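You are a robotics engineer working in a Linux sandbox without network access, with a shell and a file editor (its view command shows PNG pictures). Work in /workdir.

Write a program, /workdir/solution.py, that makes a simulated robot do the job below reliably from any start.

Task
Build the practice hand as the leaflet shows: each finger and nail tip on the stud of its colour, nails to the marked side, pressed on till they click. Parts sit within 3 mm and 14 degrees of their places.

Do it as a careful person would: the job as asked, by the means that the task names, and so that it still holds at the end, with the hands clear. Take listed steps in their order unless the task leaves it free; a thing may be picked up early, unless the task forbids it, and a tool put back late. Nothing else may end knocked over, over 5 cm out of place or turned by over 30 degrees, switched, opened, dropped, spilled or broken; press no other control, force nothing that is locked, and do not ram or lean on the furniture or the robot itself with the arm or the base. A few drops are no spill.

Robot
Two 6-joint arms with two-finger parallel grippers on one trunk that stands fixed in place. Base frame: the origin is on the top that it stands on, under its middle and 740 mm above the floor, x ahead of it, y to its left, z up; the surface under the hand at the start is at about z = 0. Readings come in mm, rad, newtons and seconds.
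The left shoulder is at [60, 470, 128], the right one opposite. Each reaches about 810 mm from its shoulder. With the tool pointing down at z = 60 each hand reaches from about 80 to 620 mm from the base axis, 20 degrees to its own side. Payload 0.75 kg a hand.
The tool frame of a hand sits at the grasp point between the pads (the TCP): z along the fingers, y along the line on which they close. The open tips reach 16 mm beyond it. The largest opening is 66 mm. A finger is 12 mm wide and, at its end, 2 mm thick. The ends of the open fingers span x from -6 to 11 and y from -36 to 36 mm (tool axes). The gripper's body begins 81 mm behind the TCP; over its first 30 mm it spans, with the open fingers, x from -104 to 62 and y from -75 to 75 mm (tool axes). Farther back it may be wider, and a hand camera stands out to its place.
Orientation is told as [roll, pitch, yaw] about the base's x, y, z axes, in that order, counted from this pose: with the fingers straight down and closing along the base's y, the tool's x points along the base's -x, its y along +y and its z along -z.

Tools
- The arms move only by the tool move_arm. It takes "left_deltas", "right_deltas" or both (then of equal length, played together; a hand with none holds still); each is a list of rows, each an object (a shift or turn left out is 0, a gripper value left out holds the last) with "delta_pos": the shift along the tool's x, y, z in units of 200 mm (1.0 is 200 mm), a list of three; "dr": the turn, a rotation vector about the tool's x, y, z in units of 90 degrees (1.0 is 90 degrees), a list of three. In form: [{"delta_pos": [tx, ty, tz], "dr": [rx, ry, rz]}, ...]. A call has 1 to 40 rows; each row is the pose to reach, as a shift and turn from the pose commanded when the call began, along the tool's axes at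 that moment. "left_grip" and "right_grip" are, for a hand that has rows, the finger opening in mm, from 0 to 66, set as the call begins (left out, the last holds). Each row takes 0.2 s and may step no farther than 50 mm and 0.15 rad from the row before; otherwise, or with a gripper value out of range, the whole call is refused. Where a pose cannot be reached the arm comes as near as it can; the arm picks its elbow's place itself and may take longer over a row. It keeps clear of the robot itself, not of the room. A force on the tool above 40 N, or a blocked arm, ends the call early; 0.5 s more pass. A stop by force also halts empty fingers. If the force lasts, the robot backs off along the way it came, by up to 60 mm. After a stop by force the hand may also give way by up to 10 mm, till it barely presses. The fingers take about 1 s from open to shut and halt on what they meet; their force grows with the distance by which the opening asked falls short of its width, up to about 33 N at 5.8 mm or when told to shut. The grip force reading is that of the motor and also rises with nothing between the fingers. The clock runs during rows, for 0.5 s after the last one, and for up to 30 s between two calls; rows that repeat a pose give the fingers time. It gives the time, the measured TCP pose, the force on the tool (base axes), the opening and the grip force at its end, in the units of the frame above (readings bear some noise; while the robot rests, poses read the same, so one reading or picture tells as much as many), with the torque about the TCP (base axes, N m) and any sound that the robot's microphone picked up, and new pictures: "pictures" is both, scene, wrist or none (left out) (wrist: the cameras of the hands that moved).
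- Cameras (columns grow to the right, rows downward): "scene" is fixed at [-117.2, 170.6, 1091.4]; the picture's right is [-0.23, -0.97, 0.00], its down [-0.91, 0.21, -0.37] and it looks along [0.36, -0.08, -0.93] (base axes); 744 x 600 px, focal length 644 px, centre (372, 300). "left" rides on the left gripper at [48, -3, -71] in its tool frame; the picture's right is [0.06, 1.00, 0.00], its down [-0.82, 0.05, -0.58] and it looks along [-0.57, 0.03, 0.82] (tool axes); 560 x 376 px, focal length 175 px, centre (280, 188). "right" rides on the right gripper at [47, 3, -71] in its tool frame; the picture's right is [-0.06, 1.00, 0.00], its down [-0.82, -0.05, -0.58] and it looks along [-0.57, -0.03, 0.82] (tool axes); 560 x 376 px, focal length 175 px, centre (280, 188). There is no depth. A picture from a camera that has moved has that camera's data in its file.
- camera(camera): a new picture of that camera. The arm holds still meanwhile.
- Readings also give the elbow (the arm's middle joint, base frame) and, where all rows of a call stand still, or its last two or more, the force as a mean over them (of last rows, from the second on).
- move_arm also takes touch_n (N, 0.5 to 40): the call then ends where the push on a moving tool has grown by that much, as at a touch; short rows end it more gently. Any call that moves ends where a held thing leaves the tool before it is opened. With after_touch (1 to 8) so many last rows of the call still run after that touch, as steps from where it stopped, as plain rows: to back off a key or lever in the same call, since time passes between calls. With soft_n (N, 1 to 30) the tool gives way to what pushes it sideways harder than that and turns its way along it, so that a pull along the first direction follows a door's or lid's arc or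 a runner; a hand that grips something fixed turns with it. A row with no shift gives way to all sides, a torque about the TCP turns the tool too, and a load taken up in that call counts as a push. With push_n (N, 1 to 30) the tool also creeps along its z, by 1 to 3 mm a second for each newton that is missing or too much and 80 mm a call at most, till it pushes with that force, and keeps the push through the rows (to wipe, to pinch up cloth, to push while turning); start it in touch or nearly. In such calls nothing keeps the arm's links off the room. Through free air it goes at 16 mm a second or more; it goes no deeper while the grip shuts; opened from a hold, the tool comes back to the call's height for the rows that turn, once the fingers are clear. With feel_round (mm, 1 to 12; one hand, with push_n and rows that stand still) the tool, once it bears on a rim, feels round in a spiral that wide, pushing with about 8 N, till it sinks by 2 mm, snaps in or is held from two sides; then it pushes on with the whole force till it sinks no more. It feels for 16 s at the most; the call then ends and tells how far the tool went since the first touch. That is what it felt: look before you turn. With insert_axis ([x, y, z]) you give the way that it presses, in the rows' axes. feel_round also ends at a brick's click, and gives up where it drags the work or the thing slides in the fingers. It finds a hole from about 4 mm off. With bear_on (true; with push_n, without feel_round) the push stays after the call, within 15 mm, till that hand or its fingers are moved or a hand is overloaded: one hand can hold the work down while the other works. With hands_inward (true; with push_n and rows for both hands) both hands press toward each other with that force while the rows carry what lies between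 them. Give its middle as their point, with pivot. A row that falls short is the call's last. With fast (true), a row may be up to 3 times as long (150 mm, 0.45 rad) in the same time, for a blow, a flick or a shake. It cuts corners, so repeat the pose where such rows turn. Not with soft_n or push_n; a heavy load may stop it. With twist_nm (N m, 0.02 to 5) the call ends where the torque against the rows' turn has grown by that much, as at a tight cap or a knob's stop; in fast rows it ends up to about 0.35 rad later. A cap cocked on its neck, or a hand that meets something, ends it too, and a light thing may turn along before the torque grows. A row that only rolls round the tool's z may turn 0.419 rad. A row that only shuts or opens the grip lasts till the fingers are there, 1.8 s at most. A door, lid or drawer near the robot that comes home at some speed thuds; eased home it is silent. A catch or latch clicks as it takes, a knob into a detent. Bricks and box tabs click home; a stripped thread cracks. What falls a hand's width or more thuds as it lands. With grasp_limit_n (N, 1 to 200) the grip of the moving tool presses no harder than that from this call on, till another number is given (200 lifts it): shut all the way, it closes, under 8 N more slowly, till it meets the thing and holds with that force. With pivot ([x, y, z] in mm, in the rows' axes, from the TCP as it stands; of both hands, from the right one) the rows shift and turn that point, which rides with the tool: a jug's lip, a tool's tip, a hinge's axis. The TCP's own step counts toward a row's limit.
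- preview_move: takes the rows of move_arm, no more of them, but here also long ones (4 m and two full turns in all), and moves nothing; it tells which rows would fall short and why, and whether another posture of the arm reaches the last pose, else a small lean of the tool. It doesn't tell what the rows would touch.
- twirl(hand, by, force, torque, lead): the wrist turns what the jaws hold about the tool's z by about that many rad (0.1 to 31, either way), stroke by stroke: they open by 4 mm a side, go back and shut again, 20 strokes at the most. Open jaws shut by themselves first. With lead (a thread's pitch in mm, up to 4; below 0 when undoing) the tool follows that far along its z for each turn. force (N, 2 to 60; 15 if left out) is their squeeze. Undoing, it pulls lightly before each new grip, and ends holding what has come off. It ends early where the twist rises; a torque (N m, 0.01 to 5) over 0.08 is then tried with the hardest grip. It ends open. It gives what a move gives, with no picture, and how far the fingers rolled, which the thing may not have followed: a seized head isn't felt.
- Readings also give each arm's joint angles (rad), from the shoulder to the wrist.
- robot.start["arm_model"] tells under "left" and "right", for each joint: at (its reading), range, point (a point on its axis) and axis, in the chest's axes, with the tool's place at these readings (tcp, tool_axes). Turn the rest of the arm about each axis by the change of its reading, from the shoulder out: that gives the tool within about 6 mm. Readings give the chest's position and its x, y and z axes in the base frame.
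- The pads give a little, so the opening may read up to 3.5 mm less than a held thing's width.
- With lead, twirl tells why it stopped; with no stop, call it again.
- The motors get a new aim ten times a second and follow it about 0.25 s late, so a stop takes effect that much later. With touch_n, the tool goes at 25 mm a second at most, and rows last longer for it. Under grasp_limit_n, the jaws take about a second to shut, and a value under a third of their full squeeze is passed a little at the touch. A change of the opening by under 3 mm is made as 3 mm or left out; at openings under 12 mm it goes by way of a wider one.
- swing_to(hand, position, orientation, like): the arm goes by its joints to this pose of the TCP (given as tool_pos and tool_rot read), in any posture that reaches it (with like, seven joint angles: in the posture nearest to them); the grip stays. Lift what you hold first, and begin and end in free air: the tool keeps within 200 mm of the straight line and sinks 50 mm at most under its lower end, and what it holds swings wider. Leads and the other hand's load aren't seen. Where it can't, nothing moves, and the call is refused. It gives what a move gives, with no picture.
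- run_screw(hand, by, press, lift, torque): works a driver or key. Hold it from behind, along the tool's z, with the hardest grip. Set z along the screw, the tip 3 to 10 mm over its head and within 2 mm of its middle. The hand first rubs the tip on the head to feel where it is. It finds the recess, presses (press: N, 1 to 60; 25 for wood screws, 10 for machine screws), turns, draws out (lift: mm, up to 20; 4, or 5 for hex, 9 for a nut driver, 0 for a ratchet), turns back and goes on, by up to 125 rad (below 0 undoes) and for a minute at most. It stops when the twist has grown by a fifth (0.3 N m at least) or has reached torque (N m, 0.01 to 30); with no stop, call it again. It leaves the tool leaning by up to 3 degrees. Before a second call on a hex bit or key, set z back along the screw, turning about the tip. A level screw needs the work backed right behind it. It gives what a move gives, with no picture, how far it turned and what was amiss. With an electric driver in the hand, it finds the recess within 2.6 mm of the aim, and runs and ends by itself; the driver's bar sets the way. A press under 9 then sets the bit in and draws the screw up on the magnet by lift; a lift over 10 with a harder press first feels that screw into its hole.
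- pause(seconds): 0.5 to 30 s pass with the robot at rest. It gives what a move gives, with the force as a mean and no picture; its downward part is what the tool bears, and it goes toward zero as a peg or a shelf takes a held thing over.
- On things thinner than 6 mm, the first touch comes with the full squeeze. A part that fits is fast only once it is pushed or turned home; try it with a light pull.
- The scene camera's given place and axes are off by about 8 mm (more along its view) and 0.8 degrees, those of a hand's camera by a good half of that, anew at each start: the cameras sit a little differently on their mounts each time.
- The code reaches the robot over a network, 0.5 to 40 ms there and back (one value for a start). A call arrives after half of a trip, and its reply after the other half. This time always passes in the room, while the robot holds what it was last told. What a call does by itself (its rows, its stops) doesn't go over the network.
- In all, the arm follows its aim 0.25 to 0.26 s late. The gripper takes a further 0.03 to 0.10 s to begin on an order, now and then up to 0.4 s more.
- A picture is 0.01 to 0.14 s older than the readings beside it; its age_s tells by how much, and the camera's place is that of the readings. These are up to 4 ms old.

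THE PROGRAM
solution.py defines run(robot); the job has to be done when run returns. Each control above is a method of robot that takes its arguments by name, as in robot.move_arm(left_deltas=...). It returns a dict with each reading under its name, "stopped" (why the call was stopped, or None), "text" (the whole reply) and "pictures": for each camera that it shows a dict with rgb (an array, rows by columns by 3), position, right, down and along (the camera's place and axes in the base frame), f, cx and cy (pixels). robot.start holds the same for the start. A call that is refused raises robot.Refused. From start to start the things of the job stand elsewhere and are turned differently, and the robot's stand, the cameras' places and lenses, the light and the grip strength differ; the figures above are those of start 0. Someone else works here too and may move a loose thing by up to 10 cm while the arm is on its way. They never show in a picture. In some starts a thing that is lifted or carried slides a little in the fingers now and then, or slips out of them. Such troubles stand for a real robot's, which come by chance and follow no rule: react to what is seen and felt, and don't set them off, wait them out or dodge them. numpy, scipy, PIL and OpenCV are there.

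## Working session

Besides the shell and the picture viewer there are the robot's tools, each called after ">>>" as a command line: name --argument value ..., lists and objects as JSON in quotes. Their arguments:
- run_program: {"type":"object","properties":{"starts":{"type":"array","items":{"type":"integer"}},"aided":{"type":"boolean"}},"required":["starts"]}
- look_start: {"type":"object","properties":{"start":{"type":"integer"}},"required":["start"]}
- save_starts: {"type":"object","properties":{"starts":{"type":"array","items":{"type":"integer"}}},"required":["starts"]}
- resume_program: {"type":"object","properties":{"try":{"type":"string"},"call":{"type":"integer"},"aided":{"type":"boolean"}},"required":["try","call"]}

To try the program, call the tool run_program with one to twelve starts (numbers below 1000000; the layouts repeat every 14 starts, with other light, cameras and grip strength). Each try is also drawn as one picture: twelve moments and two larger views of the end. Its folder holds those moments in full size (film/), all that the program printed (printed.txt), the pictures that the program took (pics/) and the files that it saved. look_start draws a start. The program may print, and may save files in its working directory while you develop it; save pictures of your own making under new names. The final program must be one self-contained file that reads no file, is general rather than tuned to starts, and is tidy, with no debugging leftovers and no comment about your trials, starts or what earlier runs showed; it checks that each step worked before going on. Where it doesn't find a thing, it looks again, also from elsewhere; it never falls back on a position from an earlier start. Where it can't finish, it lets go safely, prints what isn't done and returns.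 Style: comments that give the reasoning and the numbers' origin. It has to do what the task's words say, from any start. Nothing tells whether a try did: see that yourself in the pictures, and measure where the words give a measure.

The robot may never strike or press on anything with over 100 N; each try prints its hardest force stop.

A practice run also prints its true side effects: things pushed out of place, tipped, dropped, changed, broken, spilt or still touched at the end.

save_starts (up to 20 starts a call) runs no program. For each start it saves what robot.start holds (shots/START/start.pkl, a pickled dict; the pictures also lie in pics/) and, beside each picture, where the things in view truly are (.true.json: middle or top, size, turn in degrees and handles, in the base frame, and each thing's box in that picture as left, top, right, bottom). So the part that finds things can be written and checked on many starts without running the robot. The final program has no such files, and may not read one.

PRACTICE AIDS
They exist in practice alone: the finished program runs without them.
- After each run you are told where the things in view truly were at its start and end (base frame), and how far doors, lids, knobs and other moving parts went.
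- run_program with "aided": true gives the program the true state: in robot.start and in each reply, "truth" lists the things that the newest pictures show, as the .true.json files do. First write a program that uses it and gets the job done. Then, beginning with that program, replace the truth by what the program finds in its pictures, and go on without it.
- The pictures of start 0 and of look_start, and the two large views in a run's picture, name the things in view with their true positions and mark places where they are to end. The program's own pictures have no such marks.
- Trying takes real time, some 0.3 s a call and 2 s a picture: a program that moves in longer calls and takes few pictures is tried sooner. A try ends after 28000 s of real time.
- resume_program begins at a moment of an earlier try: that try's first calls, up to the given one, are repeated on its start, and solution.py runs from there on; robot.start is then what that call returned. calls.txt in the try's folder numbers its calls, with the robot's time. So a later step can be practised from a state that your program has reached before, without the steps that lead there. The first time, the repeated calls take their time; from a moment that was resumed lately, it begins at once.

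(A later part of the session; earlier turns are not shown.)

```bash
cd /workdir; cat src/c_shapes.py src/d_finding.py
```

```text
# --------------------------------------------------------------------------------------
# What the things look like, and fitting their shapes to pictures
# --------------------------------------------------------------------------------------

# Seen from NEUTRAL, each colour's chroma lies in a fan: its direction and half its width
# in degrees, and how far out it begins (wood is yellowish, the table greenish).
NEUTRAL = np.array([0.17, 0.0], np.float32)
COLOURS = {"red": (-3, 25, 0.24), "yellow": (270, 16, 0.38), "green": (215, 28, 0.2),
           "blue": (110, 21, 0.18), "purple": (58, 21, 0.18)}
PAINT, SKIN = (255, 255), (0, 255)  # the two layers of a drawing: coloured, and there at all


def ramp(value, low, high):
    return np.clip((value - low) / (high - low), 0, 1)


def mask(view, name):
    """How surely each pixel shows the named colour, or skin, from 0 to 1."""
    if name not in view.masks:
        if name == "skin":
            red, blue = view.chroma[..., 0], view.chroma[..., 1]
            sure = ramp(red, 0.08, 0.18) * ramp(blue + 0.2 * red, -0.11, -0.05)
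        else:
            hue, fan, onset = COLOURS[name]
            along, across = np.moveaxis((view.chroma - NEUTRAL) @ turn(hue * DEG * UP)[:2, :2], -1, 0)
            sure = ramp(along, onset, onset + 0.3) * ramp(np.tan(fan * DEG) * along - abs(across), -0.06, 0)
        view.masks[name] = (sure * ramp(view.brightness, 18, 32)).astype(np.float32)
    return view.masks[name]


# A gripper finger's cross-sections: tool z, from x, to x, and its inner and outer face
# counted from half the opening. Measured by showing one hand to the other's camera.
JAW = np.array([[16.2, -1.6, 8.6, 0, 2], [0, -7, 14, 1, 10.5], [-30, -26, 22, 3, 26.5],
                [-42, -30, 29, 4, 30], [-52, -22, 21, 4.5, 30], [-71, -21, 20, 5, 30]])


def clear_of_jaws(view):
    """1 where the picture shows the world, 0 where it shows the hand's own fingers."""
    if "clear" not in view.masks:
        clear = np.ones(view.size[::-1], np.float32)
        for side in (1, -1):
            corners = [[x, side * (view.opening / 2 + y), z]
                       for z, *rest in JAW[:5] for x in rest[:2] for y in rest[2:]]
            pixels = view.project(np.array(corners), view.calibration.mount)
            cv2.fillConvexPoly(clear, cv2.convexHull(pixels.astype(np.int32)), 0)
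        view.masks["clear"] = cv2.erode(clear, np.ones((5, 5), np.uint8))
    return view.masks["clear"]


class Shape:
    """Convex pieces, each (corners, layer values, anchor); the nearest anchor is drawn last."""

    def __init__(self, pieces, colours):
        self.pieces, self.colours = pieces, set(colours)
        self.corners = np.concatenate([corners for corners, _, _ in pieces])
        self.ends = np.cumsum([0] + [len(corners) for corners, _, _ in pieces])
        self.anchors = np.array([anchor for _, _, anchor in pieces], float)
        self.middle = (self.corners.min(0) + self.corners.max(0)) / 2
        self.reach = np.linalg.norm(self.corners - self.middle, axis=1).max()

    def moved(self, matrix):
        return Shape([(place(matrix, corners), values, place(matrix, anchor))
                      for corners, values, anchor in self.pieces], self.colours)

    def __add__(self, other):
        return Shape(self.pieces + other.pieces, self.colours | other.colours)


def turned(profile, values, flat=np.inf):
    """A piece turned about z from (radius, height) pairs, cut off beyond y = flat."""
    angles = np.arange(20) * np.pi / 10
    corners = np.concatenate([np.c_[radius * np.cos(angles), np.minimum(radius * np.sin(angles), flat),
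                                    np.full(20, height)] for radius, height in profile])
    return corners, values, corners[:, 2].mean() * UP


# All sizes were fitted to close pictures. Each thing's z runs up its axis from its foot,
# and its -y is the nail side. Finger and nail tip: (radius, length), in the leaflet's order.
FINGERS = {"red": (10, 40), "yellow": (8.5, 54), "green": (9, 63), "blue": (8.5, 58), "purple": (7.5, 44)}
NAILS = {"red": (9, 42), "yellow": (8, 38), "green": (8.5, 40), "blue": (8, 37), "purple": (7, 35)}
COLLARS = {"red": (-66, 0, 70), "yellow": (-35.25, 0, 104), "green": (-11.75, 0, 104),
           "blue": (11.75, 0, 104), "purple": (35.25, 0, 104)}
STUD_HEIGHT, BAND_HEIGHT, KNUCKLE = 10.0, 11.0, 0.58  # the knuckle as a share of the body


def stud(foot):
    """The D-shaped stud; its flat faces away from the nail side."""
    corners, values, anchor = turned([(3.4, foot), (3.4, foot + 8.5)], PAINT, 1.5)
    return np.concatenate([corners, turned([(2.4, foot + STUD_HEIGHT)], PAINT, 0.5)[0]]), values, anchor


def finger_shape(colour):
    radius, length = FINGERS[colour]
    top = length - STUD_HEIGHT
    body = [(radius - 0.6, BAND_HEIGHT), (radius - 0.4, KNUCKLE * top), (radius - 1.2, top)]
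    return Shape([turned([(radius - 0.6, 0), body[0]], PAINT), turned(body, SKIN), stud(top)], [colour])


def nail_shape(colour):
    """A domed tip, and a pointed shell on its nail side, drawn as four strips."""
    radius, length = NAILS[colour]
    rise = 1.1 * radius
    dome = [((radius - 1) * np.cos(a), length - 12.5 - rise + rise * np.sin(a)) for a in (0, 0.5, 0.9, 1.3)]
    pieces = [turned([(radius - 1, 0)] + dome, SKIN)]
    heights = np.r_[5.4, 11.4 + (length - 11.4) * np.array([0, 0.45, 0.78, 1])]
    widths, flare = np.array([31, 51, 49, 37, 5]) * DEG, 0.67 * (heights / length) ** 2
    for low in (-1, -0.5, 0, 0.5):
        corners = np.concatenate([
            np.c_[out * np.sin(share * widths), -out * np.cos(share * widths) - flare, heights]
            for share in (low, low + 0.5) for out in (radius - 0.45, radius + 0.25)])
        pieces.append((corners, PAINT, corners.mean(0) * [1, 1, 0] + pieces[0][2]))
    return Shape(pieces, [colour])


def stand_shape():
    """The palm's top with its five coloured collars and studs."""
    rim = [(-47, 0), (-42, 7), (-42, -7), (0, 12), (0, -12), (42, 7), (42, -7), (47, 0)]
    shape = Shape([(np.array([(x, y, z) for x, y in rim for z in (85.0, 103)]), SKIN, 80 * UP)], [])
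    for colour, collar in COLLARS.items():
        disc = turned([(FINGERS[colour][0] - 0.7, z) for z in (-0.3, 0)], PAINT)
        shape += Shape([disc, stud(0)], [colour]).moved(pose(collar))
    return shape


class Window:
    """The part of a picture round a point, as a camera aimed straight at it would see it."""

    def __init__(self, view, middle, reach, colours, skin_weight, cover):
        self.eye, self.distance = view.eye, np.linalg.norm(middle - view.eye)
        self.scale = min(1.5, 1.4 * view.focal / self.distance)  # pixels per mm at that point
        along = unit(middle - view.eye)
        right = unit(np.cross(view.camera[:3, 1], along))
        self.axes = np.stack([right, np.cross(along, right), along], 1)
        self.half = int(reach * self.scale)
        grid = (np.mgrid[:2 * self.half, :2 * self.half][::-1].transpose(1, 2, 0) - self.half) / self.scale
        self.pixels = view.project(middle + grid @ self.axes[:, :2].T)
        self.uncovered = 1.0
        if cover is not None:
            # A thing that lies lower than the boards' tops is hidden where those are seen.
            beyond = cover(view.on_plane(self.pixels, BOARD_TOP))
            self.uncovered = ramp(beyond, -0.5, 0.5).astype(np.float32)[..., None]
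        paint = np.max([sample(mask(view, colour), self.pixels) for colour in colours], 0)
        skin = sample(mask(view, "skin"), self.pixels)
        # Where paint meets skin the blend is neither; the closing fills that seam.
        whole = cv2.morphologyEx(np.minimum(paint + skin, 1), cv2.MORPH_CLOSE, self.square(3))
        self.seen = np.dstack([paint, whole])
        inside = (abs(self.pixels - view.size / 2) < view.size / 2 - 1).all(-1)
        # Paper, the palm and glossy wood pass for skin too: patches wider than any part.
        wide = cv2.morphologyEx(cv2.blur(skin, self.square(3).shape), cv2.MORPH_OPEN, self.square(23))
        self.known = (np.dstack([np.ones_like(wide), 1 - ramp(wide, 0.1, 0.6)])
                      * (sample(clear_of_jaws(view), self.pixels) * inside)[..., None])
        # Far pictures tell less: their pixels are coarser and the arm's errors count more.
        self.trust = min(100 / self.distance, 1.3)
        self.weights = np.float32([1, skin_weight]) * np.float32(self.trust / self.scale)
        self.view = view  #dbg

    def square(self, side):
        return np.ones([2 * int(side * self.scale / 2) + 1] * 2, np.uint8)

    def draw(self, shape, matrix):
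        local = (place(matrix, shape.corners) - self.eye) @ self.axes
        flat = local[:, :2] / np.maximum(local[:, 2:], 5) * self.distance * self.scale + self.half
        flat = (flat * 16).astype(np.int32)
        image = np.zeros((2 * self.half, 2 * self.half, 3), np.uint8)
        for i in np.argsort(-np.linalg.norm(place(matrix, shape.anchors) - self.eye, axis=1)):
            hull = cv2.convexHull(flat[shape.ends[i]:shape.ends[i + 1]])
            cv2.fillConvexPoly(image, hull, shape.pieces[i][1], cv2.LINE_AA, 4)
        return image[..., :2] * np.float32(1 / 255) * self.uncovered

    def weighted(self, layers, blur):
        """Blurred by so many mm, thinned out to match and weighted, as a vector."""
        sigma = max(blur * self.scale, 0.8)
        step = max(int(sigma), 1)
        small = cv2.resize(layers * self.known, None, fx=1 / step, fy=1 / step, interpolation=cv2.INTER_AREA)
        return (cv2.GaussianBlur(small, (0, 0), sigma / step) * (self.weights * step)).ravel()


class Match:
    """Compares a shape with the pictures round one place."""

    def __init__(self, views, shape, near, slack=12, skin_weight=0.6, cover=None):
        middle = place(near, shape.middle)
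        self.shape, self.cache = shape, {}
        self.windows = [Window(view, middle, shape.reach + slack, shape.colours, skin_weight, cover)
                        for view in views]

    def seen(self, blur):
        if blur not in self.cache:
            self.cache[blur] = np.concatenate([w.weighted(w.seen, blur) for w in self.windows])
        return self.cache[blur]

    def drawn(self, matrix, blur):
        return np.concatenate([w.weighted(w.draw(self.shape, matrix), blur) for w in self.windows])

    def rate(self, matrix, blur=1.0):
        """The area (mm^2 a picture) that the shape explains at that pose, and a score:
        1 where the pictures bear out all of the shape, 0 where they bear out half."""
        drawn = self.drawn(matrix, blur)
        gain = 2 * drawn @ self.seen(blur) - drawn @ drawn
        return gain / sum(w.trust ** 2 for w in self.windows), gain / (drawn @ drawn + 10)

    def refine(self, matrix, frame, spread, blurs=(3, 3, 1.5, 1.5, 0.7, 0.7, 0.7)):
        """Gauss-Newton. The pose may shift along and turn about the frame's axes; spread
        tells how far each of the six is likely to be off (0 holds it)."""
        spread = np.array(spread, float)
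        free, offsets = np.flatnonzero(spread), np.zeros(6)
        inner = inverse(frame) @ matrix

        def posed(numbers):
            return frame @ pose(numbers[:3], turn(numbers[3:])) @ inner

        for blur in blurs:
            steps = np.diag([0.5, 0.5, 0.5, 0.03, 0.03, 0.06]) * max(blur, 1)
            drawn = self.drawn(posed(offsets), blur)
            slopes = np.array([(self.drawn(posed(offsets + steps[i]), blur) - drawn) / steps[i, i]
                               for i in free])
            prior = 1.8 / spread[free] ** 2
            offsets[free] += np.linalg.solve(slopes @ slopes.T + np.diag(prior),
                                             slopes @ (self.seen(blur) - drawn) - prior * offsets[free])
        return posed(offsets)


# --------------------------------------------------------------------------------------
# Finding the things
# --------------------------------------------------------------------------------------

HOLE_FLOOR, HOLE_RADIUS = 15.0, 11.0
STAND_RADIUS, STAND_FOOT = 62.0, 12.0
LEAFLET_HALF, LEAFLET_HEIGHT, LEAFLET_SLOPE = 210.0, 265.0, 0.51  # an A3 sheet leaning back

Fit = collections.namedtuple("Fit", "pose area score")
FAINT = 0.1  # a score below this means that the thing is not there


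class Part:
    """A finger or a nail tip, and what is known of its place."""

    def __init__(self, colour, is_nail):
        self.colour, self.is_nail = colour, is_nail
        self.name = f"{colour} {'nail tip' if is_nail else 'finger'}"
        self.radius, self.length = (NAILS if is_nail else FINGERS)[colour]
        self.shape = (nail_shape if is_nail else finger_shape)(colour)
        self.middle = self.length / 2 * UP
        self.paint = np.array([0, -0.6 * self.radius, self.length / 2] if is_nail else [0, 0, BAND_HEIGHT / 2])
        self.seat = pose(COLLARS[colour] + is_nail * (FINGERS[colour][1] - STUD_HEIGHT) * UP)
        self.pose = None  # while it is loose on the table or a board, and has been found
        self.mounted = False

    def upright(self, matrix=None):
        return (self.pose if matrix is None else matrix)[2, 2] > np.cos(25 * DEG)


def visible(view, points):
    """Which points fall into the picture, beside the hand's fingers; and their pixels."""
    pixels = view.project(points)
    ahead = (points - view.eye) @ view.camera[:3, 2] > 20
    inside = (abs(pixels - view.size / 2) < view.size / 2 - 4).all(-1)
    return ahead * inside * sample(clear_of_jaws(view), pixels), pixels


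def best_views(views, point, count=4):
    """The nearest views that show a point and its surroundings."""
    around = point + 16 * np.array([X, -X, Y, -Y])
    showing = [view for view in views if visible(view, around)[0].min() > 0.5]
    return sorted(showing, key=lambda view: np.linalg.norm(view.eye - point))[:count]


def mosaic(views, points, layers):
    """At a grid of points, the mean of the layers (a function of the view) over all views."""
    total, weights = 0.0, 1e-3
    for view in views:
        seen, pixels = visible(view, points)
        weight = (seen * (200 / np.linalg.norm(points - view.eye, axis=-1)).clip(0, 1) ** 2)[..., None]
        total, weights = total + weight * sample(layers(view), pixels), weights + weight
    return total / weights


def paint_layers(view):
    """The five colours' masks, blurred so that views a few mm apart still agree."""
    if "paints" not in view.masks:
        view.masks["paints"] = np.dstack([cv2.GaussianBlur(mask(view, c), (0, 0), 1.5) for c in COLOURS])
    return view.masks["paints"]


# The part of the table that is searched, as a grid with rows along x and columns along y.
GRID_STEP, GRID_CORNER = 3.0, np.array([-99.0, -480.0])
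GRID = np.dstack([*(np.mgrid[:215, :321] * GRID_STEP + GRID_CORNER[:, None, None]), np.zeros((215, 321))])


def on_grid(image, points):
    """Values of an image of GRID at (n, m, 2 or 3) points."""
    return sample(image, (points[..., 1::-1] - GRID_CORNER[::-1]) / GRID_STEP + 0.5)


def flat_poses(xs, ys, yaws):
    x, y, yaw = (axis.ravel() for axis in np.meshgrid(xs, ys, yaws))
    return _joint(2, yaw, np.c_[x, y, 0 * x])


def find_leaflet(views):
    """The pose of the middle of the leaflet's lower edge; its x points away from the robot.

    The sheet is where no table shows, with table to be seen before and beside it.
    """
    def table(view):
        near = 1 - ramp(np.linalg.norm(cv2.blur(view.chroma, (3, 3)), axis=2), 0.05, 0.1)
        return np.dstack([near, near]).astype(np.float32)

    poses = flat_poses(np.arange(240, 480, 8), np.arange(-200, 201, 10), np.arange(-27, 28, 3) * DEG)
    along, total = np.linspace(-1, 1, 15) * (LEAFLET_HALF - 10), 0
    for height in (0, 40):
        image = mosaic(views, GRID + height * UP, table)[..., 0].astype(np.float32)
        back = LEAFLET_SLOPE * height
        inside = [(back + depth, y, 0) for y in along for depth in ((5, 15, 30) if height == 0 else (0,))]
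        outside = [(back, side * (LEAFLET_HALF + gap), 0) for side in (1, -1) for gap in (8, 16, 24, 32)]
        outside += [(-depth, y, 0) for y in along for depth in (5, 15)] if height == 0 else []
        for points, sign in ((inside, -1), (outside, 1)):
            total = total + sign * (on_grid(image, place(poses, points)) - 0.4).sum(1)
    return poses[np.argmax(total)]


def find_stand(views):
    """The stand's rough pose, from the row of five colours at the height of its studs."""
    poses = flat_poses(np.arange(40, 400, 4), np.arange(-170, 171, 4), [0.0])
    images = {z: mosaic(views, GRID + (z + 4) * UP, paint_layers).astype(np.float32)
              for z in {collar[2] for collar in COLLARS.values()}}
    images = [np.sqrt(images[z][..., i]) for i, (_, _, z) in enumerate(COLLARS.values())]
    trials = []
    for yaw in np.arange(0, 360, 5) * DEG:
        studs = place(poses @ flat_pose(0, 0, yaw), list(COLLARS.values()))
        votes = sum(on_grid(image, studs[:, i:i + 1]) for i, image in enumerate(images))
        trials.append((votes.max(), poses[votes.argmax()] @ flat_pose(0, 0, yaw)))
    return max(trials, key=lambda trial: trial[0])[1]


class Scene:
    """Where everything is believed to be."""

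    def __init__(self):
        self.parts = [Part(colour, is_nail) for is_nail in (False, True) for colour in COLOURS]
        self.boards, self.stand, self.leaflet, self.parts_unknown = {}, None, None, False

    def loose(self):
        return [part for part in self.parts if part.pose is not None]

    def holes(self):
        return np.concatenate([place(board, np.c_[BOARD_HOLES, [HOLE_FLOOR] * 5])
                               for board in self.boards.values()])

    def beyond_boards(self, points):
        """How far points lie outside the nearest board's outline; below 0 on a board."""
        return np.min([(abs(place(inverse(board), points)[..., :2]) - BOARD_HALF).max(-1)
                       for board in self.boards.values()], 0)

    def surface(self, points):
        """The height of what a part would rest on at these points."""
        height = np.where(self.beyond_boards(points) < 0, BOARD_TOP, 0.0)
        on_stand = np.linalg.norm((points - self.stand[:3, 3])[..., :2], axis=-1) < STAND_RADIUS
        return np.where(on_stand, STAND_FOOT, height)

    def built_shape(self):
        """The stand with the parts that are on it, in the stand's frame."""
        return sum((part.shape.moved(part.seat) for part in self.parts if part.mounted), stand_shape())

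    def fit_stand(self, views, near, spread=6.0):
        """Fits the stand from a rough pose, by its colours alone."""
        views = best_views(views, near[:3, 3] + 105 * UP)
        if not views:
            return Fit(near, 0.0, -1.0)
        match = Match(views, self.built_shape(), near, skin_weight=0)
        fitted = match.refine(near, near, [spread, spread, 2, 0, 0, spread / 50])
        return Fit(fitted, *match.rate(fitted))

    def standing_pose(self, part, spot, yaw):
        """Upright with its paint at that spot, or in the hole that is there."""
        foot = spot - turn(yaw * UP) @ part.paint
        holes = self.holes()
        gaps = np.linalg.norm((holes - foot)[:, :2], axis=1)
        return flat_pose(*foot[:2], yaw, HOLE_FLOOR if gaps.min() < 8 else self.surface(foot))

    def lying_pose(self, part, spot, direction, roll):
        axes = turn(direction * UP) @ turn(np.pi / 2 * Y) @ turn(roll * UP)
        foot = spot - axes @ part.paint
        foot[2] = self.surface(foot + axes @ part.middle) + part.radius
        return pose(foot, axes)

    def fit_part(self, part, views, near, spread=4.0):
        """Fits a part from a rough pose."""
        views, shape = best_views(views, place(near, part.middle)), part.shape
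        if not views:
            return Fit(near, 0.0, -1.0)
        if part.upright(near) and abs(near[2, 3] - HOLE_FLOOR) < 2:
            # The hole hides the part's foot.
            shape = Shape([(np.maximum(corners, [-99, -99, 3.5]), *rest) for corners, *rest in shape.pieces],
                          shape.colours)
        # An upright part is held to its surface; a lying one may lean on a board's edge.
        free = [spread, spread, 0.3, 0, 0, 0.5] if part.upright(near) else [spread] * 3 + [0.2, 0.2, 0.7]
        low = place(near, part.shape.corners)[:, 2].max() < BOARD_TOP + 3
        match = Match(views, shape, near, slack=10, cover=self.beyond_boards if low else None)
        fitted = match.refine(near, near @ pose(part.middle), free)
        return Fit(fitted, *match.rate(fitted))

    def fit_at(self, part, views, spot):
        """Tries every way in which a part can rest with its paint at a spot."""
        views, fits = best_views(views, spot), [Fit(None, 0.0, -1.0)]
        if views:
            turns = np.arange(4 if part.is_nail else 1) * np.pi / 2
            standing = [self.standing_pose(part, spot, yaw + step) for yaw in turns for step in (0, np.pi / 4)]
            lying = [self.lying_pose(part, spot, direction, roll)
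                     for direction in np.arange(16) * np.pi / 8 for roll in turns]
            match = Match(views, part.shape, pose(spot - part.shape.middle), slack=part.length / 2 + 5,
                          cover=self.beyond_boards if self.beyond_boards(spot) > 0 else None)
            for trials, count in ((standing, 1), (lying, 3)):
                rated = sorted(((match.rate(trial, 3), trial) for trial in trials), key=lambda r: -r[0][0])
                fits += [self.fit_part(part, views, trial) for (_, score), trial in rated[:count] if score > -0.1]
        return max(fits, key=lambda fit: fit.area)

    def paint_spots(self, views):
        """{colour: the likeliest spots of that colour, just above the table or the boards}."""
        floor = GRID + self.surface(GRID)[..., None] * UP
        votes = np.max([mosaic(views, floor + height * UP, paint_layers) for height in (8, 22, 36, 50)], 0)
        # The leaflet's drawings and the stand have the same colours.
        sheet = place(inverse(self.leaflet), GRID)
        votes[(sheet[..., 0] > -8) & (abs(sheet[..., 1]) < LEAFLET_HALF + 5)] = 0
        votes[(abs(place(inverse(self.stand), GRID)[..., :2] + [14, 0]) < [70, 24]).all(-1)] = 0
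        spots = {}
        for colour, image in zip(COLOURS, np.moveaxis(votes.astype(np.float32), -1, 0)):
            image = cv2.GaussianBlur(image, (0, 0), 1)
            peaks = (image == cv2.dilate(image, np.ones((11, 11), np.uint8))) & (image > 0.02)
            spots[colour] = (floor[peaks] + 12 * UP)[np.argsort(-image[peaks])[:4]]
        return spots

    def find_parts(self, views, wanted):
        """Searches the whole table for the wanted parts; those not seen get no pose."""
        spots = self.paint_spots(views)
        for part in wanted:
            part.pose = None
        fits = [(part, self.fit_at(part, views, spot)) for part in wanted for spot in spots[part.colour]]
        # A nail tip's shape fits inside a finger, so what explains the most comes first.
        for part, fit in sorted(fits, key=lambda pair: -pair[1].area):
            if fit.score > FAINT and part.pose is None and all(
                    np.linalg.norm(place(other.pose, other.middle) - place(fit.pose, part.middle)) > 30
                    for other in self.loose() if other.colour == part.colour):
                part.pose = fit.pose
                part.score = fit.score  #dbg
```

```bash
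cd /workdir; cat src/e_room.py src/f_arm.py src/g_looking.py
```

```text
# --------------------------------------------------------------------------------------
# Keeping clear of things
# --------------------------------------------------------------------------------------

PINCH = np.array([3.5, 0.0, 13.0])  # in the tool's frame: mid-pad, 3 mm short of the tips


def box_surface(low, high, pitch=13.0):
    """Points on the faces of a box."""
    axes = [np.linspace(a, b, int(np.ceil((b - a) / pitch)) + 1) for a, b in zip(low, high)]
    points = np.stack(np.meshgrid(*axes), -1).reshape(-1, 3)
    return points[((points == low) | (points == high)).any(1)]


# The gripper's rail, its small camera and its large camera, in the tool's frame.
BODY_POINTS = np.concatenate([box_surface((-20, -75, -95), (20, 75, -71)),
                              box_surface((43, -11, -105), (62, 11, -71)),
                              box_surface((-112, -22, -137), (-60, 22, -95))])
# Balls (x, y, z, radius) that cover the gripper's housing, the forearm and the upper arm.
HOUSING_BALLS = np.array([(0, 0, z, 42) for z in (-125, -150, -175, -200)], float)
FOREARM_BALLS = np.array([(x, 0, 0, 38) for x in range(60, 300, 40)], float)
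UPPER_ARM_BALLS = np.array([(x, y, z, 15) for y in (-27, 27)
                            for x, z in ((0, 150), (0, 200), (0, 250), (0, 305), (60, 305))], float)


@functools.lru_cache(maxsize=64)
def hand_balls(opening):
    """Balls that cover the gripper. Far from the tips its place is less sure: 4 % of the way."""
    points = [BODY_POINTS]
    for z in (16.2, 12, 8, 4, 0, -6, -12, -18, -24, -30, -36, -42, -52, -62):
        low, high, inner, outer = (np.interp(-z, -JAW[:, 0], column) for column in JAW.T[1:])
        for side in (1, -1):
            ring = box_surface((low, inner, z), (high, outer, z), 8.0)
            ring = ring[np.isin(ring[:, 0], (low, high)) | np.isin(ring[:, 1], (inner, outer))]
            points.append((ring + opening / 2 * Y) * [1, side, 1])
    points = np.concatenate(points)
    slack = 0.04 * np.maximum(np.linalg.norm(points - PINCH, axis=1) - 45, 0)
    return np.concatenate([np.c_[points, slack], HOUSING_BALLS])


def part_balls(part):
    """Balls along a part's axis that cover it."""
    heights = np.linspace(part.radius - 1, part.length - part.radius + 2, 7)
    return np.c_[0 * heights, 0 * heights, heights, np.full(7, part.radius)]


class Solid:
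    """A box, or with one half width a round rod along z, and the gap to be kept from it."""

    def __init__(self, frame, half_widths, heights, gap):
        self.frame = frame @ pose(np.mean(heights) * UP)
        self.half, self.gap = np.r_[half_widths, np.ptp(heights) / 2], gap
        self.reach = abs(self.frame[:3, :3]) @ (self.half if len(self.half) == 3 else self.half[[0, 0, 1]])

    def distance(self, points):
        local = abs((points - self.frame[:3, 3]) @ self.frame[:3, :3])
        if len(self.half) == 2:
            local = np.stack([np.hypot(local[..., 0], local[..., 1]), local[..., 2]], -1)
        beyond = local - self.half
        return np.linalg.norm(np.maximum(beyond, 0), axis=-1) + np.minimum(beyond.max(-1), 0)


def fixed_solids():
    """The table and the robot's own fixed parts, and the wall with a sill on its right."""
    solids = [Solid(pose(), (2000, 2000), (-100, 0), 1.5),
              Solid(pose(), (48,), (0, 105), 15),
              Solid(pose(100 * UP, turn(-16.5 * DEG * Y)), (24,), (0, 500), 15),
              Solid(pose(-695 * Y), (2000, 100), (0, 1000), 12),
              Solid(pose((-160, -652, 0)), (200, 100), (260, 320), 8)]
    for shoulder in SHOULDER.values():
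        foot = pose(shoulder * [1, 1, 0])
        solids += [Solid(foot, (105,), (0, 25), 12), Solid(foot, (70,), (0, 165), 12)]
    return solids


def part_solids(part, matrix, gap):
    top = part.length - (0 if part.is_nail else STUD_HEIGHT)
    return [Solid(matrix, (part.radius - 0.5,), (0, top), gap),
            Solid(matrix, (3.4,), (0, part.length), gap / 2)][:1 if part.is_nail else 2]


class Room:
    """All that an arm could run into, as now known, but for the part that it is to handle."""

    def __init__(self, scene, but=None):
        self.solids = fixed_solids()
        if scene.stand is None:
            # Before the first look: anything on the table, and the leaflet at its nearest.
            self.solids += [Solid(pose(200 * X), (300, 400), (0, 140), 20),
                            Solid(pose(360 * X, turn(27 * DEG * Y)), (75, 350), (-50, 290), 20)]
            return
        sheet = scene.leaflet @ pose(rotation=turn(np.arctan(LEAFLET_SLOPE) * Y)) @ pose(70 * X)
        self.solids += [Solid(sheet, (75, LEAFLET_HALF + 5), (-60, 300), 15),
                        Solid(scene.stand, (STAND_RADIUS,), (0, STAND_FOOT), 5),
                        Solid(scene.stand @ pose(-14 * X), (62, 22), (0, 69), 5),
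                        Solid(scene.stand, (47, 13), (69, 104), 4)]
        self.solids += [Solid(board, BOARD_HALF, (0, BOARD_TOP), 3.5) for board in scene.boards.values()]
        if scene.parts_unknown:
            self.solids.append(Solid(pose(200 * X), (300, 400), (0, 80), 8))
        for part in scene.parts:
            seat = scene.stand @ part.seat
            if part.mounted:
                self.solids += part_solids(part, seat, 3)
            elif not part.is_nail and part is not but:
                self.solids.append(Solid(seat, (3.4,), (0, STUD_HEIGHT), 4))
            if part.pose is not None and part is not but:
                self.solids += part_solids(part, part.pose, 6)

    def crowding(self, points, radii):
        """For (n, m, 3) balls, n numbers: 0 with all gaps kept, and 1 for each thing touched."""
        total = np.zeros(len(points))
        low, high = points.min((0, 1)) - np.max(radii), points.max((0, 1)) + np.max(radii)
        for solid in self.solids:
            middle, reach = solid.frame[:3, 3], solid.reach + solid.gap
            if (middle + reach > low).all() and (middle - reach < high).all():
                total += np.maximum(1 - (solid.distance(points) - radii).min(1) / solid.gap, 0) ** 2
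        return total

    def arm_crowding(self, calibration, joints, opening, load=None, berth=0.0):
        """The crowding of an arm at (n, 6) joints; load is further balls in the tool's frame."""
        _, fore, _, tool = calibration.frames(joints)
        upper = link_frames(calibration.hand, joints)[0]  # as read: the wall was measured so
        hand = hand_balls(round(opening))
        groups = [(tool, hand if load is None else np.concatenate([hand, load])),
                  (fore, FOREARM_BALLS), (upper, UPPER_ARM_BALLS)]
        points = np.concatenate([place(frame, balls[:, :3]) for frame, balls in groups], 1)
        radii = np.concatenate([balls[:, 3] + berth * (frame is tool) for frame, balls in groups])
        # The gripper's body against its own forearm and upper arm.
        body, own = place(tool, BODY_POINTS[::3]), 0
        for frame, balls in groups[1:]:
            gaps = np.linalg.norm(body[:, :, None] - place(frame, balls[:, :3])[:, None], axis=-1) - balls[:, 3]
            own = own + np.maximum(1 - gaps.min((1, 2)) / 15, 0) ** 2
        return self.crowding(points, radii) + own


# The joints' working ranges: short of their ends, of a stretched elbow and of a straight
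# wrist, where the arm might turn its forearm over.
WORKING_LOW = np.array([-2.9, -1.5, -1.0, -2.3, 0.3, -2.95])
WORKING_HIGH = np.array([2.9, 1.15, 1.45, 2.3, 2.12, 2.95])


def strain(joints):
    """A cost for nearing the working ranges' ends; infinite beyond them."""
    room = np.minimum(joints - WORKING_LOW, WORKING_HIGH - joints)
    cost = (np.maximum(1 - room / 0.3, 0) ** 2).sum(-1)
    return np.where((room > 0).all(-1), cost, np.inf)


def cheapest(costs, crowding, limit=1.0):
    """The index with the least sum of cost and weighted crowding, or None.

    Crowding is slow to reckon, so it is asked for in batches, from the lowest cost up.
    """
    order = np.argsort(costs)[:np.isfinite(costs).sum()]
    best, least = None, np.inf
    for start in range(0, len(order), 40):
        batch = order[start:start + 40]
        if costs[batch[0]] >= least:
            break
        crowded = crowding(batch)
        totals = np.where(crowded < limit, costs[batch] + 8 * crowded, np.inf)
        if totals.min() < least:
            best, least = batch[totals.argmin()], totals.min()
    return best


# --------------------------------------------------------------------------------------
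# Moving an arm
# --------------------------------------------------------------------------------------

class Setback(Exception):
    """A step did not work; the text says what was seen or felt."""


class Arm:
    """One arm. It steers by its joints, since that is where its sag and friction arise."""

    # A joint only starts to move once its aim leads it by this much (from small test steps).
    FRICTION = np.array([5, 10, 10, 3, 3, 5]) * 1e-3

    def __init__(self, robot, hand):
        self.robot, self.hand, self.reply = robot, hand, robot.start
        mount = inverse(read_tool(robot.start, hand)) @ read_camera(robot.start["pictures"][hand])
        self.calibration = Calibration(hand, mount)
        # Rows count from the commanded pose, which is never reported; it is kept track of
        # here, and is only a guess at first and after a stop.
        self.aim, self.aim_known = read_tool(robot.start, hand), False
        self.lead, self.load = np.zeros(6), None

    @property
    def joints(self):
        return solve_joints(self.hand, read_tool(self.reply, self.hand))

    @property
    def tool(self):
        return self.calibration.tool(self.joints)

    @property
    def opening(self):
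        return self.reply[self.hand + "_grip_width"]

    def sag(self, joints):
        """By how much the aim must lead shoulder and elbow to bear the arm's weight."""
        wrist = link_frames(self.hand, joints)[2][..., :3, 3] - SHOULDER[self.hand]
        out = np.hypot(wrist[..., 0], wrist[..., 1])[..., None]
        return (np.array([0, 4, -9, 0, 0, 0]) - out * np.array([0, 0.054, 0, 0, 0, 0])) * 1e-3

    def send(self, aims, grip=None, **options):
        """One call of move_arm through these commanded poses. Returns why it stopped, if so."""
        steps = [inverse(self.aim) @ aim for aim in aims]
        options[self.hand + "_deltas"] = [
            {"delta_pos": (step[:3, 3] / 200).tolist(), "dr": (turn_vector(step) / (np.pi / 2)).tolist()}
            for step in steps]
        if grip is not None:
            options[self.hand + "_grip"] = float(np.clip(grip, 0, 66))
        self.reply, self.aim = self.robot.move_arm(**options), aims[-1]
        if self.reply["stopped"] or "push_n" in options:
            self.aim, self.aim_known, self.lead = read_tool(self.reply, self.hand), False, np.zeros(6)
        note_call(self, options)  #dbg
        return self.reply["stopped"]

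    def take_aim(self):
        """Makes the commanded pose known again, by a swing to where the hand is."""
        if not self.aim_known:
            aim = link_frames(self.hand, self.joints + self.sag(self.joints))[3]
            angles = Rotation.from_matrix(aim[:3, :3] @ POINTING_DOWN).as_euler("xyz")
            try:
                self.reply = self.robot.swing_to(hand=self.hand, position=aim[:3, 3].tolist(),
                                                 orientation=angles.tolist(),
                                                 like=list(self.reply[self.hand + "_joint angles"]))
                self.aim, self.aim_known, self.lead = aim, True, np.zeros(6)
                note_call(self, {self.hand + '_deltas': []})  #dbg
            except self.robot.Refused as refusal:
                print(f"The {self.hand} arm goes on from its measured pose: {refusal}")

    def follow(self, path, **options):
        """Takes the joints through a path, one row a point, with sag and friction made up for."""
        aims, before = [], self.joints
        for joints in path:
            moving = abs(joints - before) > 0.0015
            self.lead = np.where(moving, 0.8 * self.FRICTION * np.sign(joints - before), self.lead)
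            before = np.where(moving, joints, before)
            aims.append(link_frames(self.hand, joints + self.sag(joints) + self.lead)[3])
        # Rows are told from the call's first pose, so one call must turn less than half round.
        for start in range(0, len(aims), 20):
            stopped = self.send(aims[start:start + 20], **options)
            if stopped:
                raise Setback(f"the {self.hand} arm {stopped}")

    def line(self, goal, step=15.0, **options):
        """Moves the tool straight to a pose, by rows of at most that length."""
        start = self.tool
        angle = np.linalg.norm(turn_vector(inverse(start) @ goal))
        count = int(max(np.linalg.norm((goal - start)[:3, 3]) / step, angle / 0.08)) + 1
        path = self.calibration.joints(np.array([blend(start, goal, (i + 1) / count) for i in range(count)]))
        if not np.isfinite(path).all() or abs(np.diff([self.joints, *path], axis=0)).max() > 0.6:
            raise Setback(f"the {self.hand} arm cannot reach")
        self.follow(path, **options)

    def settle(self, goal, point=PINCH, tolerance=0.8):
        """Corrects what friction has left, till a point of the tool is that near its place."""
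        joints = self.calibration.joints(goal)
        for _ in range(4):
            miss, error = np.linalg.norm(place(self.tool, point) - place(goal, point)), joints - self.joints
            if miss < tolerance and abs(error).max() < 0.012:
                break
            # A joint that fell short is pushed on; one that overshot has to be turned round.
            lead = np.where(error * self.lead > 0, self.lead + error, 0.7 * self.FRICTION * np.sign(error))
            self.lead = np.where(abs(error) > 0.0012, lead.clip(-0.035, 0.035), self.lead)
            self.send([link_frames(self.hand, joints + self.sag(joints) + self.lead)[3]])

    def grip(self, opening):
        self.send([self.aim], grip=opening)

    def look(self):
        self.send([self.aim], pictures="wrist")
        return View(self.calibration, self.reply)

    def between(self, start, end):
        """Joints from one posture to the next, in steps that a row allows (50 mm, 0.15 rad)."""
        shares = np.linspace(0, 1, 21)[:, None]
        tools = link_frames(self.hand, start + shares * (end - start))[3]
        shift = np.linalg.norm(np.diff(tools[:, :3, 3], axis=0), axis=1).max()
        spin = (Rotation.from_matrix(tools[1:, :3, :3]) * Rotation.from_matrix(tools[:-1, :3, :3]).inv())
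        count = int(20 * max(shift / 30, spin.magnitude().max() / 0.11)) + 1
        return start + np.linspace(0, 1, count + 1)[1:, None] * (end - start)

    def travel(self, goal, room, grip=None):
        """Goes to a tool pose by the joints, first rising and last sinking as far as is needed."""
        self.take_aim()
        ends = [self.joints, self.calibration.joints(goal)]
        opening = max(self.opening, grip or 0)

        def raised(joints, height):
            """Higher up, or drawn in as well where the arm is too short for that."""
            tool = self.calibration.tool(joints)
            inward = unit((SHOULDER[self.hand] - tool[:3, 3]) * [1, 1, 0])
            trials = self.calibration.joints(np.array([shifted(tool, height * (UP + share * inward))
                                                       for share in (0, 0.3, 0.6, -0.3, -0.6)]))
            return trials[np.isfinite(strain(trials)) & (abs(trials - joints).max(1) < 1.2)][:1]

        routes = [[ends[1]]]
        for rise, sink in itertools.product((0, 50, 110, 170), repeat=2):
            first, last = (list(raised(joints, height)) if height else []
                           for joints, height in zip(ends, (rise, sink)))
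            # Some routes pass a posture well clear of the wall and the arm's own base.
            middle = np.r_[np.mean(ends, 0)[0], -0.1, -0.1, 0, 1.6, np.mean(ends, 0)[5]]
            routes += [first + last + [ends[1]]] + [first + [middle] + last + [ends[1]]] * (rise == sink)
        # Each corner is repeated, because the arm follows late and would cut it.
        paths = [np.concatenate([[*self.between(a, b), b] for a, b in zip([ends[0]] + route, route)])
                 for route in routes]
        best, least = None, np.inf
        for path in sorted(paths, key=len):
            if len(path) < least:
                cost = len(path) + 15 * room.arm_crowding(self.calibration, path, opening, self.load, 12).sum()
                best, least = (path, cost) if cost < least else (best, least)
        crowding = room.arm_crowding(self.calibration, np.array([ends[0], *best]), opening, self.load)
        if crowding.max() > max(1.0, crowding[0] + 0.2):
            raise Setback(f"the {self.hand} arm finds no clear way")
        self.follow(best, grip=grip)


# --------------------------------------------------------------------------------------
# Looking
# --------------------------------------------------------------------------------------

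WIDE_OPEN = 66.0
# High views for the left arm, mirrored for the right: x, y, z, yaw, lean, roll (degrees).
# They cover its half of the table and work every joint, as the calibration needs.
SURVEY = [(220, 250, 250, 0, -10, 0), (150, 210, 240, 80, -5, 0), (60, 250, 240, 0, 0, -10),
          (170, 290, 240, -90, -5, 0), (150, 170, 240, -80, -15, 0), (170, 40, 270, -90, 0, 0),
          (190, 260, 240, -135, -35, 0), (240, 240, 250, -170, -5, 10)]
PARKED = (300, 360, 320, 0, 0, 0)


def combinations(*choices):
    """One flat array for each list of choices, running through all their combinations."""
    return [grid.ravel() for grid in np.meshgrid(*choices, indexing="ij")]


def tool_poses(positions, yaws, leans, rolls=0.0):
    """A stack of tool poses. At yaw 0 the camera looks along x; a lean above 0 lowers it."""
    yaws, leans, rolls = np.broadcast_arrays(yaws, leans, rolls)
    return (_joint(2, yaws, positions) @ pose(rotation=POINTING_DOWN)
            @ _joint(1, -leans, 0) @ _joint(0, rolls, 0))


class Lookout:
    """The two arms as carriers of cameras, and the scene as they see it."""

    def __init__(self, robot):
        self.scene = Scene()
        self.arms = {hand: Arm(robot, hand) for hand in SIDE}
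        self.busy = None

    def use(self, hand):
        """An arm to work with. The other one is parked first, out of its reach."""
        if self.busy not in (None, hand):
            self.park()
        self.busy = hand
        return self.arms[hand]

    def park(self):
        if self.busy:
            self.go_near(self.arms[self.busy], PARKED)
            self.busy = None

    def go_near(self, arm, wish):
        """Goes to a pose of the SURVEY kind, or to the nearest one that is clear of the room."""
        side, room = SIDE[arm.hand], Room(self.scene)
        x, y, z, yaw, lean, roll = wish
        dx, dy, dz, more = combinations((-30, 0, 30, 60), (-60, -30, 0), (0, 30), (-12, 0, 12))
        tools = tool_poses(np.c_[x + dx, (y + dy) * side, z + dz], yaw * side * DEG,
                           (lean + more) * DEG, roll * side * DEG)
        joints = arm.calibration.joints(tools)
        best = cheapest(np.sqrt(dx ** 2 + dy ** 2 + dz ** 2) / 30 + abs(more) / 12 + 0.3 * strain(joints),
                        lambda i: room.arm_crowding(arm.calibration, joints[i], WIDE_OPEN, berth=15))
        if best is None:
            raise Setback(f"the {arm.hand} arm finds no clear place")
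        arm.travel(tools[best], room, WIDE_OPEN)

    def look_at(self, arm, target, distance, zenith, azimuth=None, but=None):
        """A picture of a point, from about that distance and those angles, as the room allows."""
        room, calibration = Room(self.scene), arm.calibration
        around, steeper, farther, yaw, lean = combinations(
            np.arange(-180, 180, 20) * DEG, np.array([-14, 0]) * DEG, (1, 1.25, 1.6),
            np.arange(0, 360, 24) * DEG, np.array([-20, -8, 5, 18, 30]) * DEG)
        toward, tilt = around + (azimuth or 0.0), np.maximum(zenith + steeper, 0)
        sight = np.c_[np.sin(tilt) * np.cos(toward), np.sin(tilt) * np.sin(toward), np.cos(tilt)]
        tools = tool_poses(np.zeros(3), yaw, lean)
        cameras = tools @ calibration.mount
        tools[:, :3, 3] = target + (distance * farther)[:, None] * sight - cameras[:, :3, 3]
        # The point is best seen a little above the picture's middle, clear of the fingers.
        local = np.einsum("nij,ni->nj", cameras[:, :3, :3], -sight)
        aside = (((local[:, :2] / np.maximum(local[:, 2:], 0.1) - [0, -0.3]) / [0.6, 0.38]) ** 2).sum(1)
        joints = calibration.joints(tools)
        costs = (np.where(aside < 2, 0.7 * aside, np.inf) + strain(joints) - 3 * steeper + 4 * (farther - 1)
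                 + (0 if azimuth is None else 3 * abs(around)) + 0.4 * abs(joints - arm.joints).max(1))
        sight_room = Room(self.scene, but)

        def crowding(i):
            line = target + np.arange(14, 100, 8)[:, None] * sight[i, None]
            return (room.arm_crowding(calibration, joints[i], WIDE_OPEN, berth=8)
                    + 0.3 * np.minimum(sight_room.crowding(line, 0.0), 1))

        best = cheapest(np.nan_to_num(costs, nan=np.inf, posinf=np.inf), crowding)
        if best is None:
            raise Setback(f"the {arm.hand} arm finds no place to look from")
        arm.travel(tools[best], room, WIDE_OPEN)
        return arm.look()

    def high_views(self, hand, shift=0.0):
        arm, views = self.use(hand), []
        for wish in SURVEY:
            self.go_near(arm, np.add(wish, [shift, -shift, abs(shift), 0, 0, 0]))
            views.append(arm.look())
        return views

    def low_views(self, hand):
        """Views from over each edge of a board: into the corner beside it, and slantwise
        at the parts in its holes, whose colours hardly show from straight above."""
        arm, board, views = self.use(hand), self.scene.boards[hand], []
        for outward in (X, Y, -X, -Y):
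            edge = place(board, outward * np.r_[BOARD_HALF, 0])
            try:
                views.append(self.look_at(arm, edge, 195, 12 * DEG, bearing(board[:3, :3] @ outward)))
            except Setback as setback:
                print(f"One view is left out: {setback}.")
        return views

    def survey(self):
        """Calibrates the arms and finds everything."""
        scene, views = self.scene, []
        calibrations = {hand: arm.calibration for hand, arm in self.arms.items()}
        for shift in (0, 25):
            views += self.high_views("left", shift) + self.high_views("right", shift)
            scene.boards = calibrate(calibrations, views)
            if scene.boards:
                break
        else:
            raise Setback("the parts boards are not to be seen")
        scene.leaflet = find_leaflet(views)
        scene.stand = scene.fit_stand(views, find_stand(views)).pose
        # Until the parts are found, the room has to take it that all holes are filled.
        scene.parts_unknown = True
        views += self.low_views("right") + self.low_views("left")
        scene.parts_unknown = False
        scene.boards = calibrate(calibrations, views) or scene.boards
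        scene.stand = scene.fit_stand(views, scene.stand).pose
        scene.find_parts(views, scene.parts)
        return views
```

```bash
cd /workdir; cat dbg.py exp/x_survey.py dev.py t_find.py t_f2.py t_fake.py; ls exp runs; ls runs/015_start0 runs/015_start0/pics | head -60
```

```text
import pickle, time as _time
LOG=[]; T0=_time.time(); TAG=['']
np.set_printoptions(precision=1,suppress=True,linewidth=200)
def say(*a): print('#%d'%len(LOG),*a)
def note_call(arm,options):
    r=arm.reply; h=arm.hand
    o={k:v for k,v in r.items() if k not in('text',)}
    o.update(hand=h,tag=TAG[0],aim=arm.aim.copy(),known=arm.aim_known,lead=arm.lead.copy(),options={k:v for k,v in options.items() if 'deltas' not in k},rows=len(options[h+'_deltas']))
    LOG.append(o)
    extra=[l for l in r['text'].split('\n') if not l.startswith(('left_','right_','chest','time')) and 'joints allow' not in l and l.strip() and 'picture' not in l]
    if extra: say('   >>',h,' | '.join(extra)[:330])
def save_log(job):
    c={h:(a.calibration.given_mount,a.calibration.scaled,a.calibration.table_chroma) for h,a in job.arms.items()}
    pickle.dump((LOG,c,job.scene.boards),open('log.pkl','wb'))
def run(robot):
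    job=Lookout(robot)
    try:
        job.survey(); say([(p.name,p.pose is not None) for p in job.scene.parts if p.pose is None],round(_time.time()-T0))
        job.park()
    finally: save_log(job)
import glob,pickle,time,json,sys
exec(compile(''.join(open(f).read() for f in sorted(glob.glob('/workdir/src/*.py'))),'SRC','exec'))
from mont import mont
np.set_printoptions(precision=2,suppress=True,linewidth=200)
def load_survey(path):
    L=[o for o in pickle.load(open(path,'rb')) if 'scene' not in o['pictures']]
    cal={}
    for h in SIDE:
        M=[inverse(read_tool(o,h))@read_camera(o['pictures'][h]) for o in L if h in o['pictures']]
        cal[h]=Calibration(h,pose(np.mean([m[:3,3] for m in M],0),Rotation.from_matrix([m[:3,:3] for m in M]).mean().as_matrix()))
    return L,cal,[View(cal[list(o['pictures'])[0]],o) for o in L]
def cached(s):
    c,B=pickle.load(open(f'/workdir/cache_cal{s}.pkl','rb')); cal={}
    for h,(m,x,t) in c.items(): cal[h]=Calibration(h,m); cal[h].set(x); cal[h].table_chroma=t
    return cal,B
def views_of(path,cal):
    V=[]
    for o in pickle.load(open(path,'rb')):
        h=list(o['pictures'])[0]
        if h in SIDE: V.append(View(cal[h],o)); V[-1].truth=o.get('truth',[]); V[-1].tag=o.get('tag')
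    return V
def crop(im,u,v,r,s,gain=1.0):
    M=np.array([[s,0,s*(r-u+.5)-.5],[0,s,s*(r-v+.5)-.5]],float)
    return np.clip(cv2.warpAffine(im,M,(int(2*r*s),int(2*r*s)),flags=cv2.INTER_CUBIC)*float(gain),0,255).astype(np.uint8)
def overlay(m,T,views,size=150):
    out=[]
    for w,v in zip(m.windows,views):
        im=np.clip(sample(v.rgb,w.pixels)*1.2,0,255).astype(np.uint8); d=w.draw(m.shape,T)
        S=2; im=cv2.resize(im,None,fx=S,fy=S,interpolation=cv2.INTER_CUBIC); d=cv2.resize(d,None,fx=S,fy=S)
        for c,col in((1,(255,255,255)),(0,(0,255,255))):
            cv2.drawContours(im,cv2.findContours((d[...,c]>.5).astype(np.uint8),cv2.RETR_LIST,cv2.CHAIN_APPROX_NONE)[0],-1,col,1)
        se=cv2.resize((np.dstack([w.seen[...,0],w.seen[...,1]*.6,(1-w.known[...,1]).clip(0,1)])*255).astype(np.uint8),None,fx=S,fy=S)
        out.append(cv2.resize(np.vstack([im,se]),(size,2*size),interpolation=cv2.INTER_AREA))
    return out
def load_run(path):
    L,c,B=pickle.load(open(path+'/log.pkl','rb')); cal={}
    for h,(m,x,t) in c.items(): cal[h]=Calibration(h,m); cal[h].set(x); cal[h].table_chroma=t
    V=[]
    for i,o in enumerate(L):
        if o['hand'] in o.get('pictures',{}):
            v=View(cal[o['hand']],o); v.truth=o.get('truth',[]); v.tag=o['tag']; v.n=i+1; V.append(v)
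    return L,cal,B,V
from dev import *
from mklay import key
LAY=pickle.load(open('layouts.pkl','rb'))
LAY[8]['BL']=dict(centre=[65.,253,10],yaw=-90.)
def truth_frame(B,L,p):
    k='left' if p[1]>0 else 'right'; T=L['BL' if p[1]>0 else 'BR']
    a=(T['yaw']+90)*DEG; b=bearing(B[k][:3,0]); a+=np.round((b-a)/np.pi)*np.pi
    return B[k]@inverse(flat_pose(*T['centre'][:2],a))
def report(sc,L):
    out=[]
    for p in sc.parts:
        k=('N' if p.is_nail else 'F')+p.colour[0]; t=L[k]
        if p.pose is None: out.append(k+' MISSING'); continue
        W=truth_frame(sc.boards,L,t['centre']); c=place(W,t['centre']); e=place(p.pose,p.middle)-c; tilt=np.degrees(np.arccos(p.pose[2,2]))
        ye=wrap(bearing(p.pose[:3,0])-t['yaw']*DEG-bearing(W[:3,0]))/DEG if t['tilt']<10 and p.is_nail else 0
        bad=np.linalg.norm(e)>3 or abs(tilt-t['tilt'])>8 or abs(ye)>15
        out.append('%s %.2f%s'%(k,p.score,' !! e%s tilt %.0f/%d yaw %.0f'%(e.round(0),tilt,t['tilt'],ye) if bad else ''))
    print('  ','; '.join(out))
def scene_of(s,run='015'):
    L,cal,B,V=load_run(f'runs/{run}_start{s}'); V=V[:24]; f=f'cache_sc{run}_{s}.pkl'
    try: c,B,lf,S=pickle.load(open(f,'rb'))
    except OSError:
        B=calibrate(cal,V); sc=Scene(); lf=find_leaflet(V); S=sc.fit_stand(V,find_stand(V)).pose; c={h:(c.scaled,c.table_chroma) for h,c in cal.items()}; pickle.dump((c,B,lf,S),open(f,'wb'))
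    for h in cal: cal[h].set(c[h][0]); cal[h].table_chroma=c[h][1]
    for v in V: v.update()
    sc=Scene(); sc.boards,sc.leaflet,sc.stand=B,lf,S
    return sc,cal,V
if __name__=='__main__':
  for s in map(int,sys.argv[1:]):
    sc,cal,V=scene_of(s); L=LAY[s%14]; t=time.time()
    sc.find_parts(V,sc.parts); print(s,len(V),round(time.time()-t),end=''); report(sc,L)
    pickle.dump([p.pose for p in sc.parts],open(f'cache_parts{s}.pkl','wb'))
from t_find import *
ims=[]
for arg in sys.argv[1:]:
  s,ks=arg.split(':'); s=int(s); sc,cal,V=scene_of(s); L=LAY[s%14]; spots=sc.paint_spots(V)
  for p in sc.parts:
    k=('N' if p.is_nail else 'F')+p.colour[0]; t=L[k]; c=place(truth_frame(sc.boards,L,t['centre']),t['centre'])
    if k not in ks: continue
    d=np.linalg.norm((spots[p.colour]-c)[:,:2],axis=1); f=sc.fit_at(p,V,spots[p.colour][d.argmin()])
    vs=best_views(V,c,4); T=pose(c-p.middle); m=Match(vs,p.shape,T,4); ims+=overlay(m,f.pose if f.pose is not None else pose((0,0,-999)),vs,110); print(s,k,t['tilt'],t['centre'][2],d.round(),round(f.area),round(f.score,2))
mont(ims,'v/a.png',cols=12)
from dev import *
import dev
exec(open('dbg.py').read(),dev.__dict__)
class Fake:
    class Refused(Exception): pass
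    def __init__(s,st):
        s.start=pickle.load(open(f'shots/{st}/start.pkl','rb')); s.o=dict(s.start); s.aim={h:read_tool(s.start,h) for h in SIDE}; s.rows=0; s.calls=0
        s.mount={h:inverse(s.aim[h])@read_camera(s.start['pictures'][h]) for h in SIDE}
    def rep(s):
        o=dict(s.o,stopped=None,text='',pictures={}); s.calls+=1
        for h,T in s.aim.items():
            q=solve_joints(h,T); T=link_frames(h,q-Arm.sag(type('A',(),dict(hand=h)),q))[3]
            o[h+'_tool_pos']=T[:3,3]; o[h+'_tool_rot']=Rotation.from_matrix(T[:3,:3]@POINTING_DOWN).as_euler('xyz'); C=T@s.mount[h]
            o['pictures'][h]=dict(s.start['pictures'][h],position=C[:3,3],right=C[:3,0],down=C[:3,1],along=C[:3,2])
        return o
    def swing_to(s,hand,position,orientation,like): s.aim[hand]=pose(position,Rotation.from_euler('xyz',orientation).as_matrix()@POINTING_DOWN); return s.rep()
    def move_arm(s,**k):
        for h in SIDE:
            if h+'_deltas' in k:
                T0=s.aim[h]; last=T0
                for r in k[h+'_deltas']:
                    T=T0@pose(np.array(r['delta_pos'])*200,turn(np.array(r['dr'])*np.pi/2)); d=inverse(last)@T; last=T; s.rows+=1
                    assert np.linalg.norm(d[:3,3])<50 and np.linalg.norm(turn_vector(d))<.15,(d,turn_vector(d))
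                s.aim[h]=T
                if k.get(h+'_grip') is not None: s.o[h+'_grip_width']=k[h+'_grip']
        return s.rep()
if __name__=='__main__':
  for st in (1,3,4):
    r=Fake(st); j=Lookout(r); t=time.time()
    for h in SIDE:
        for v in j.high_views(h): 
            if st==1: print(h,v.tool[:3,3].round(),v.joints)
    print(r.rows,r.calls,time.time()-t)
    cal,B=cached(st); V=views_of(f'runs/006_start{st}/log.pkl',cal); sc=j.scene; sc.boards=B; sc.leaflet=find_leaflet(V); sc.stand=find_stand(V); sc.parts_unknown=True; t=time.time()
    for h in ('right','left'):
        for v in j.low_views(h): print(h,v.eye.round(),v.tool[:3,3].round(),v.joints)
    print(r.rows,r.calls,time.time()-t)
exp:
base.py
cal.py
e2.py
e3.py
e4.py
e5.py
e6.py
e6h.py
e7.py
e8.py
x_survey.py

runs:
002_start0
003_start0
004_start0
005_start0
006_start1
006_start2
006_start3
006_start4
006_start5
006_start6
006_start7
007_start0
008_start0
009_start0
009_start1
009_start2
010_start0
011_start0
012_start0
013_start0
014_start0
015_start0
015_start1
015_start10
015_start11
015_start12
015_start13
015_start2
015_start3
015_start5
015_start6
015_start8
015_start9
runs/015_start0:
calls.txt
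film
film.png
log.pkl
pics
printed.txt
solution.py

runs/015_start0/pics:
000_left.json
000_left.png
000_right.json
000_right.png
000_scene.json
000_scene.png
003_left.json
003_left.png
006_left.json
006_left.png
008_left.json
008_left.png
011_left.json
011_left.png
014_left.json
014_left.png
016_left.json
016_left.png
019_left.json
019_left.png
021_left.json
021_left.png
028_right.json
028_right.png
030_right.json
030_right.png
033_right.json
033_right.png
036_right.json
036_right.png
039_right.json
039_right.png
041_right.json
041_right.png
044_right.json
044_right.png
047_right.json
047_right.png
050_right.json
050_right.png
053_right.json
053_right.png
055_right.json
055_right.png
```

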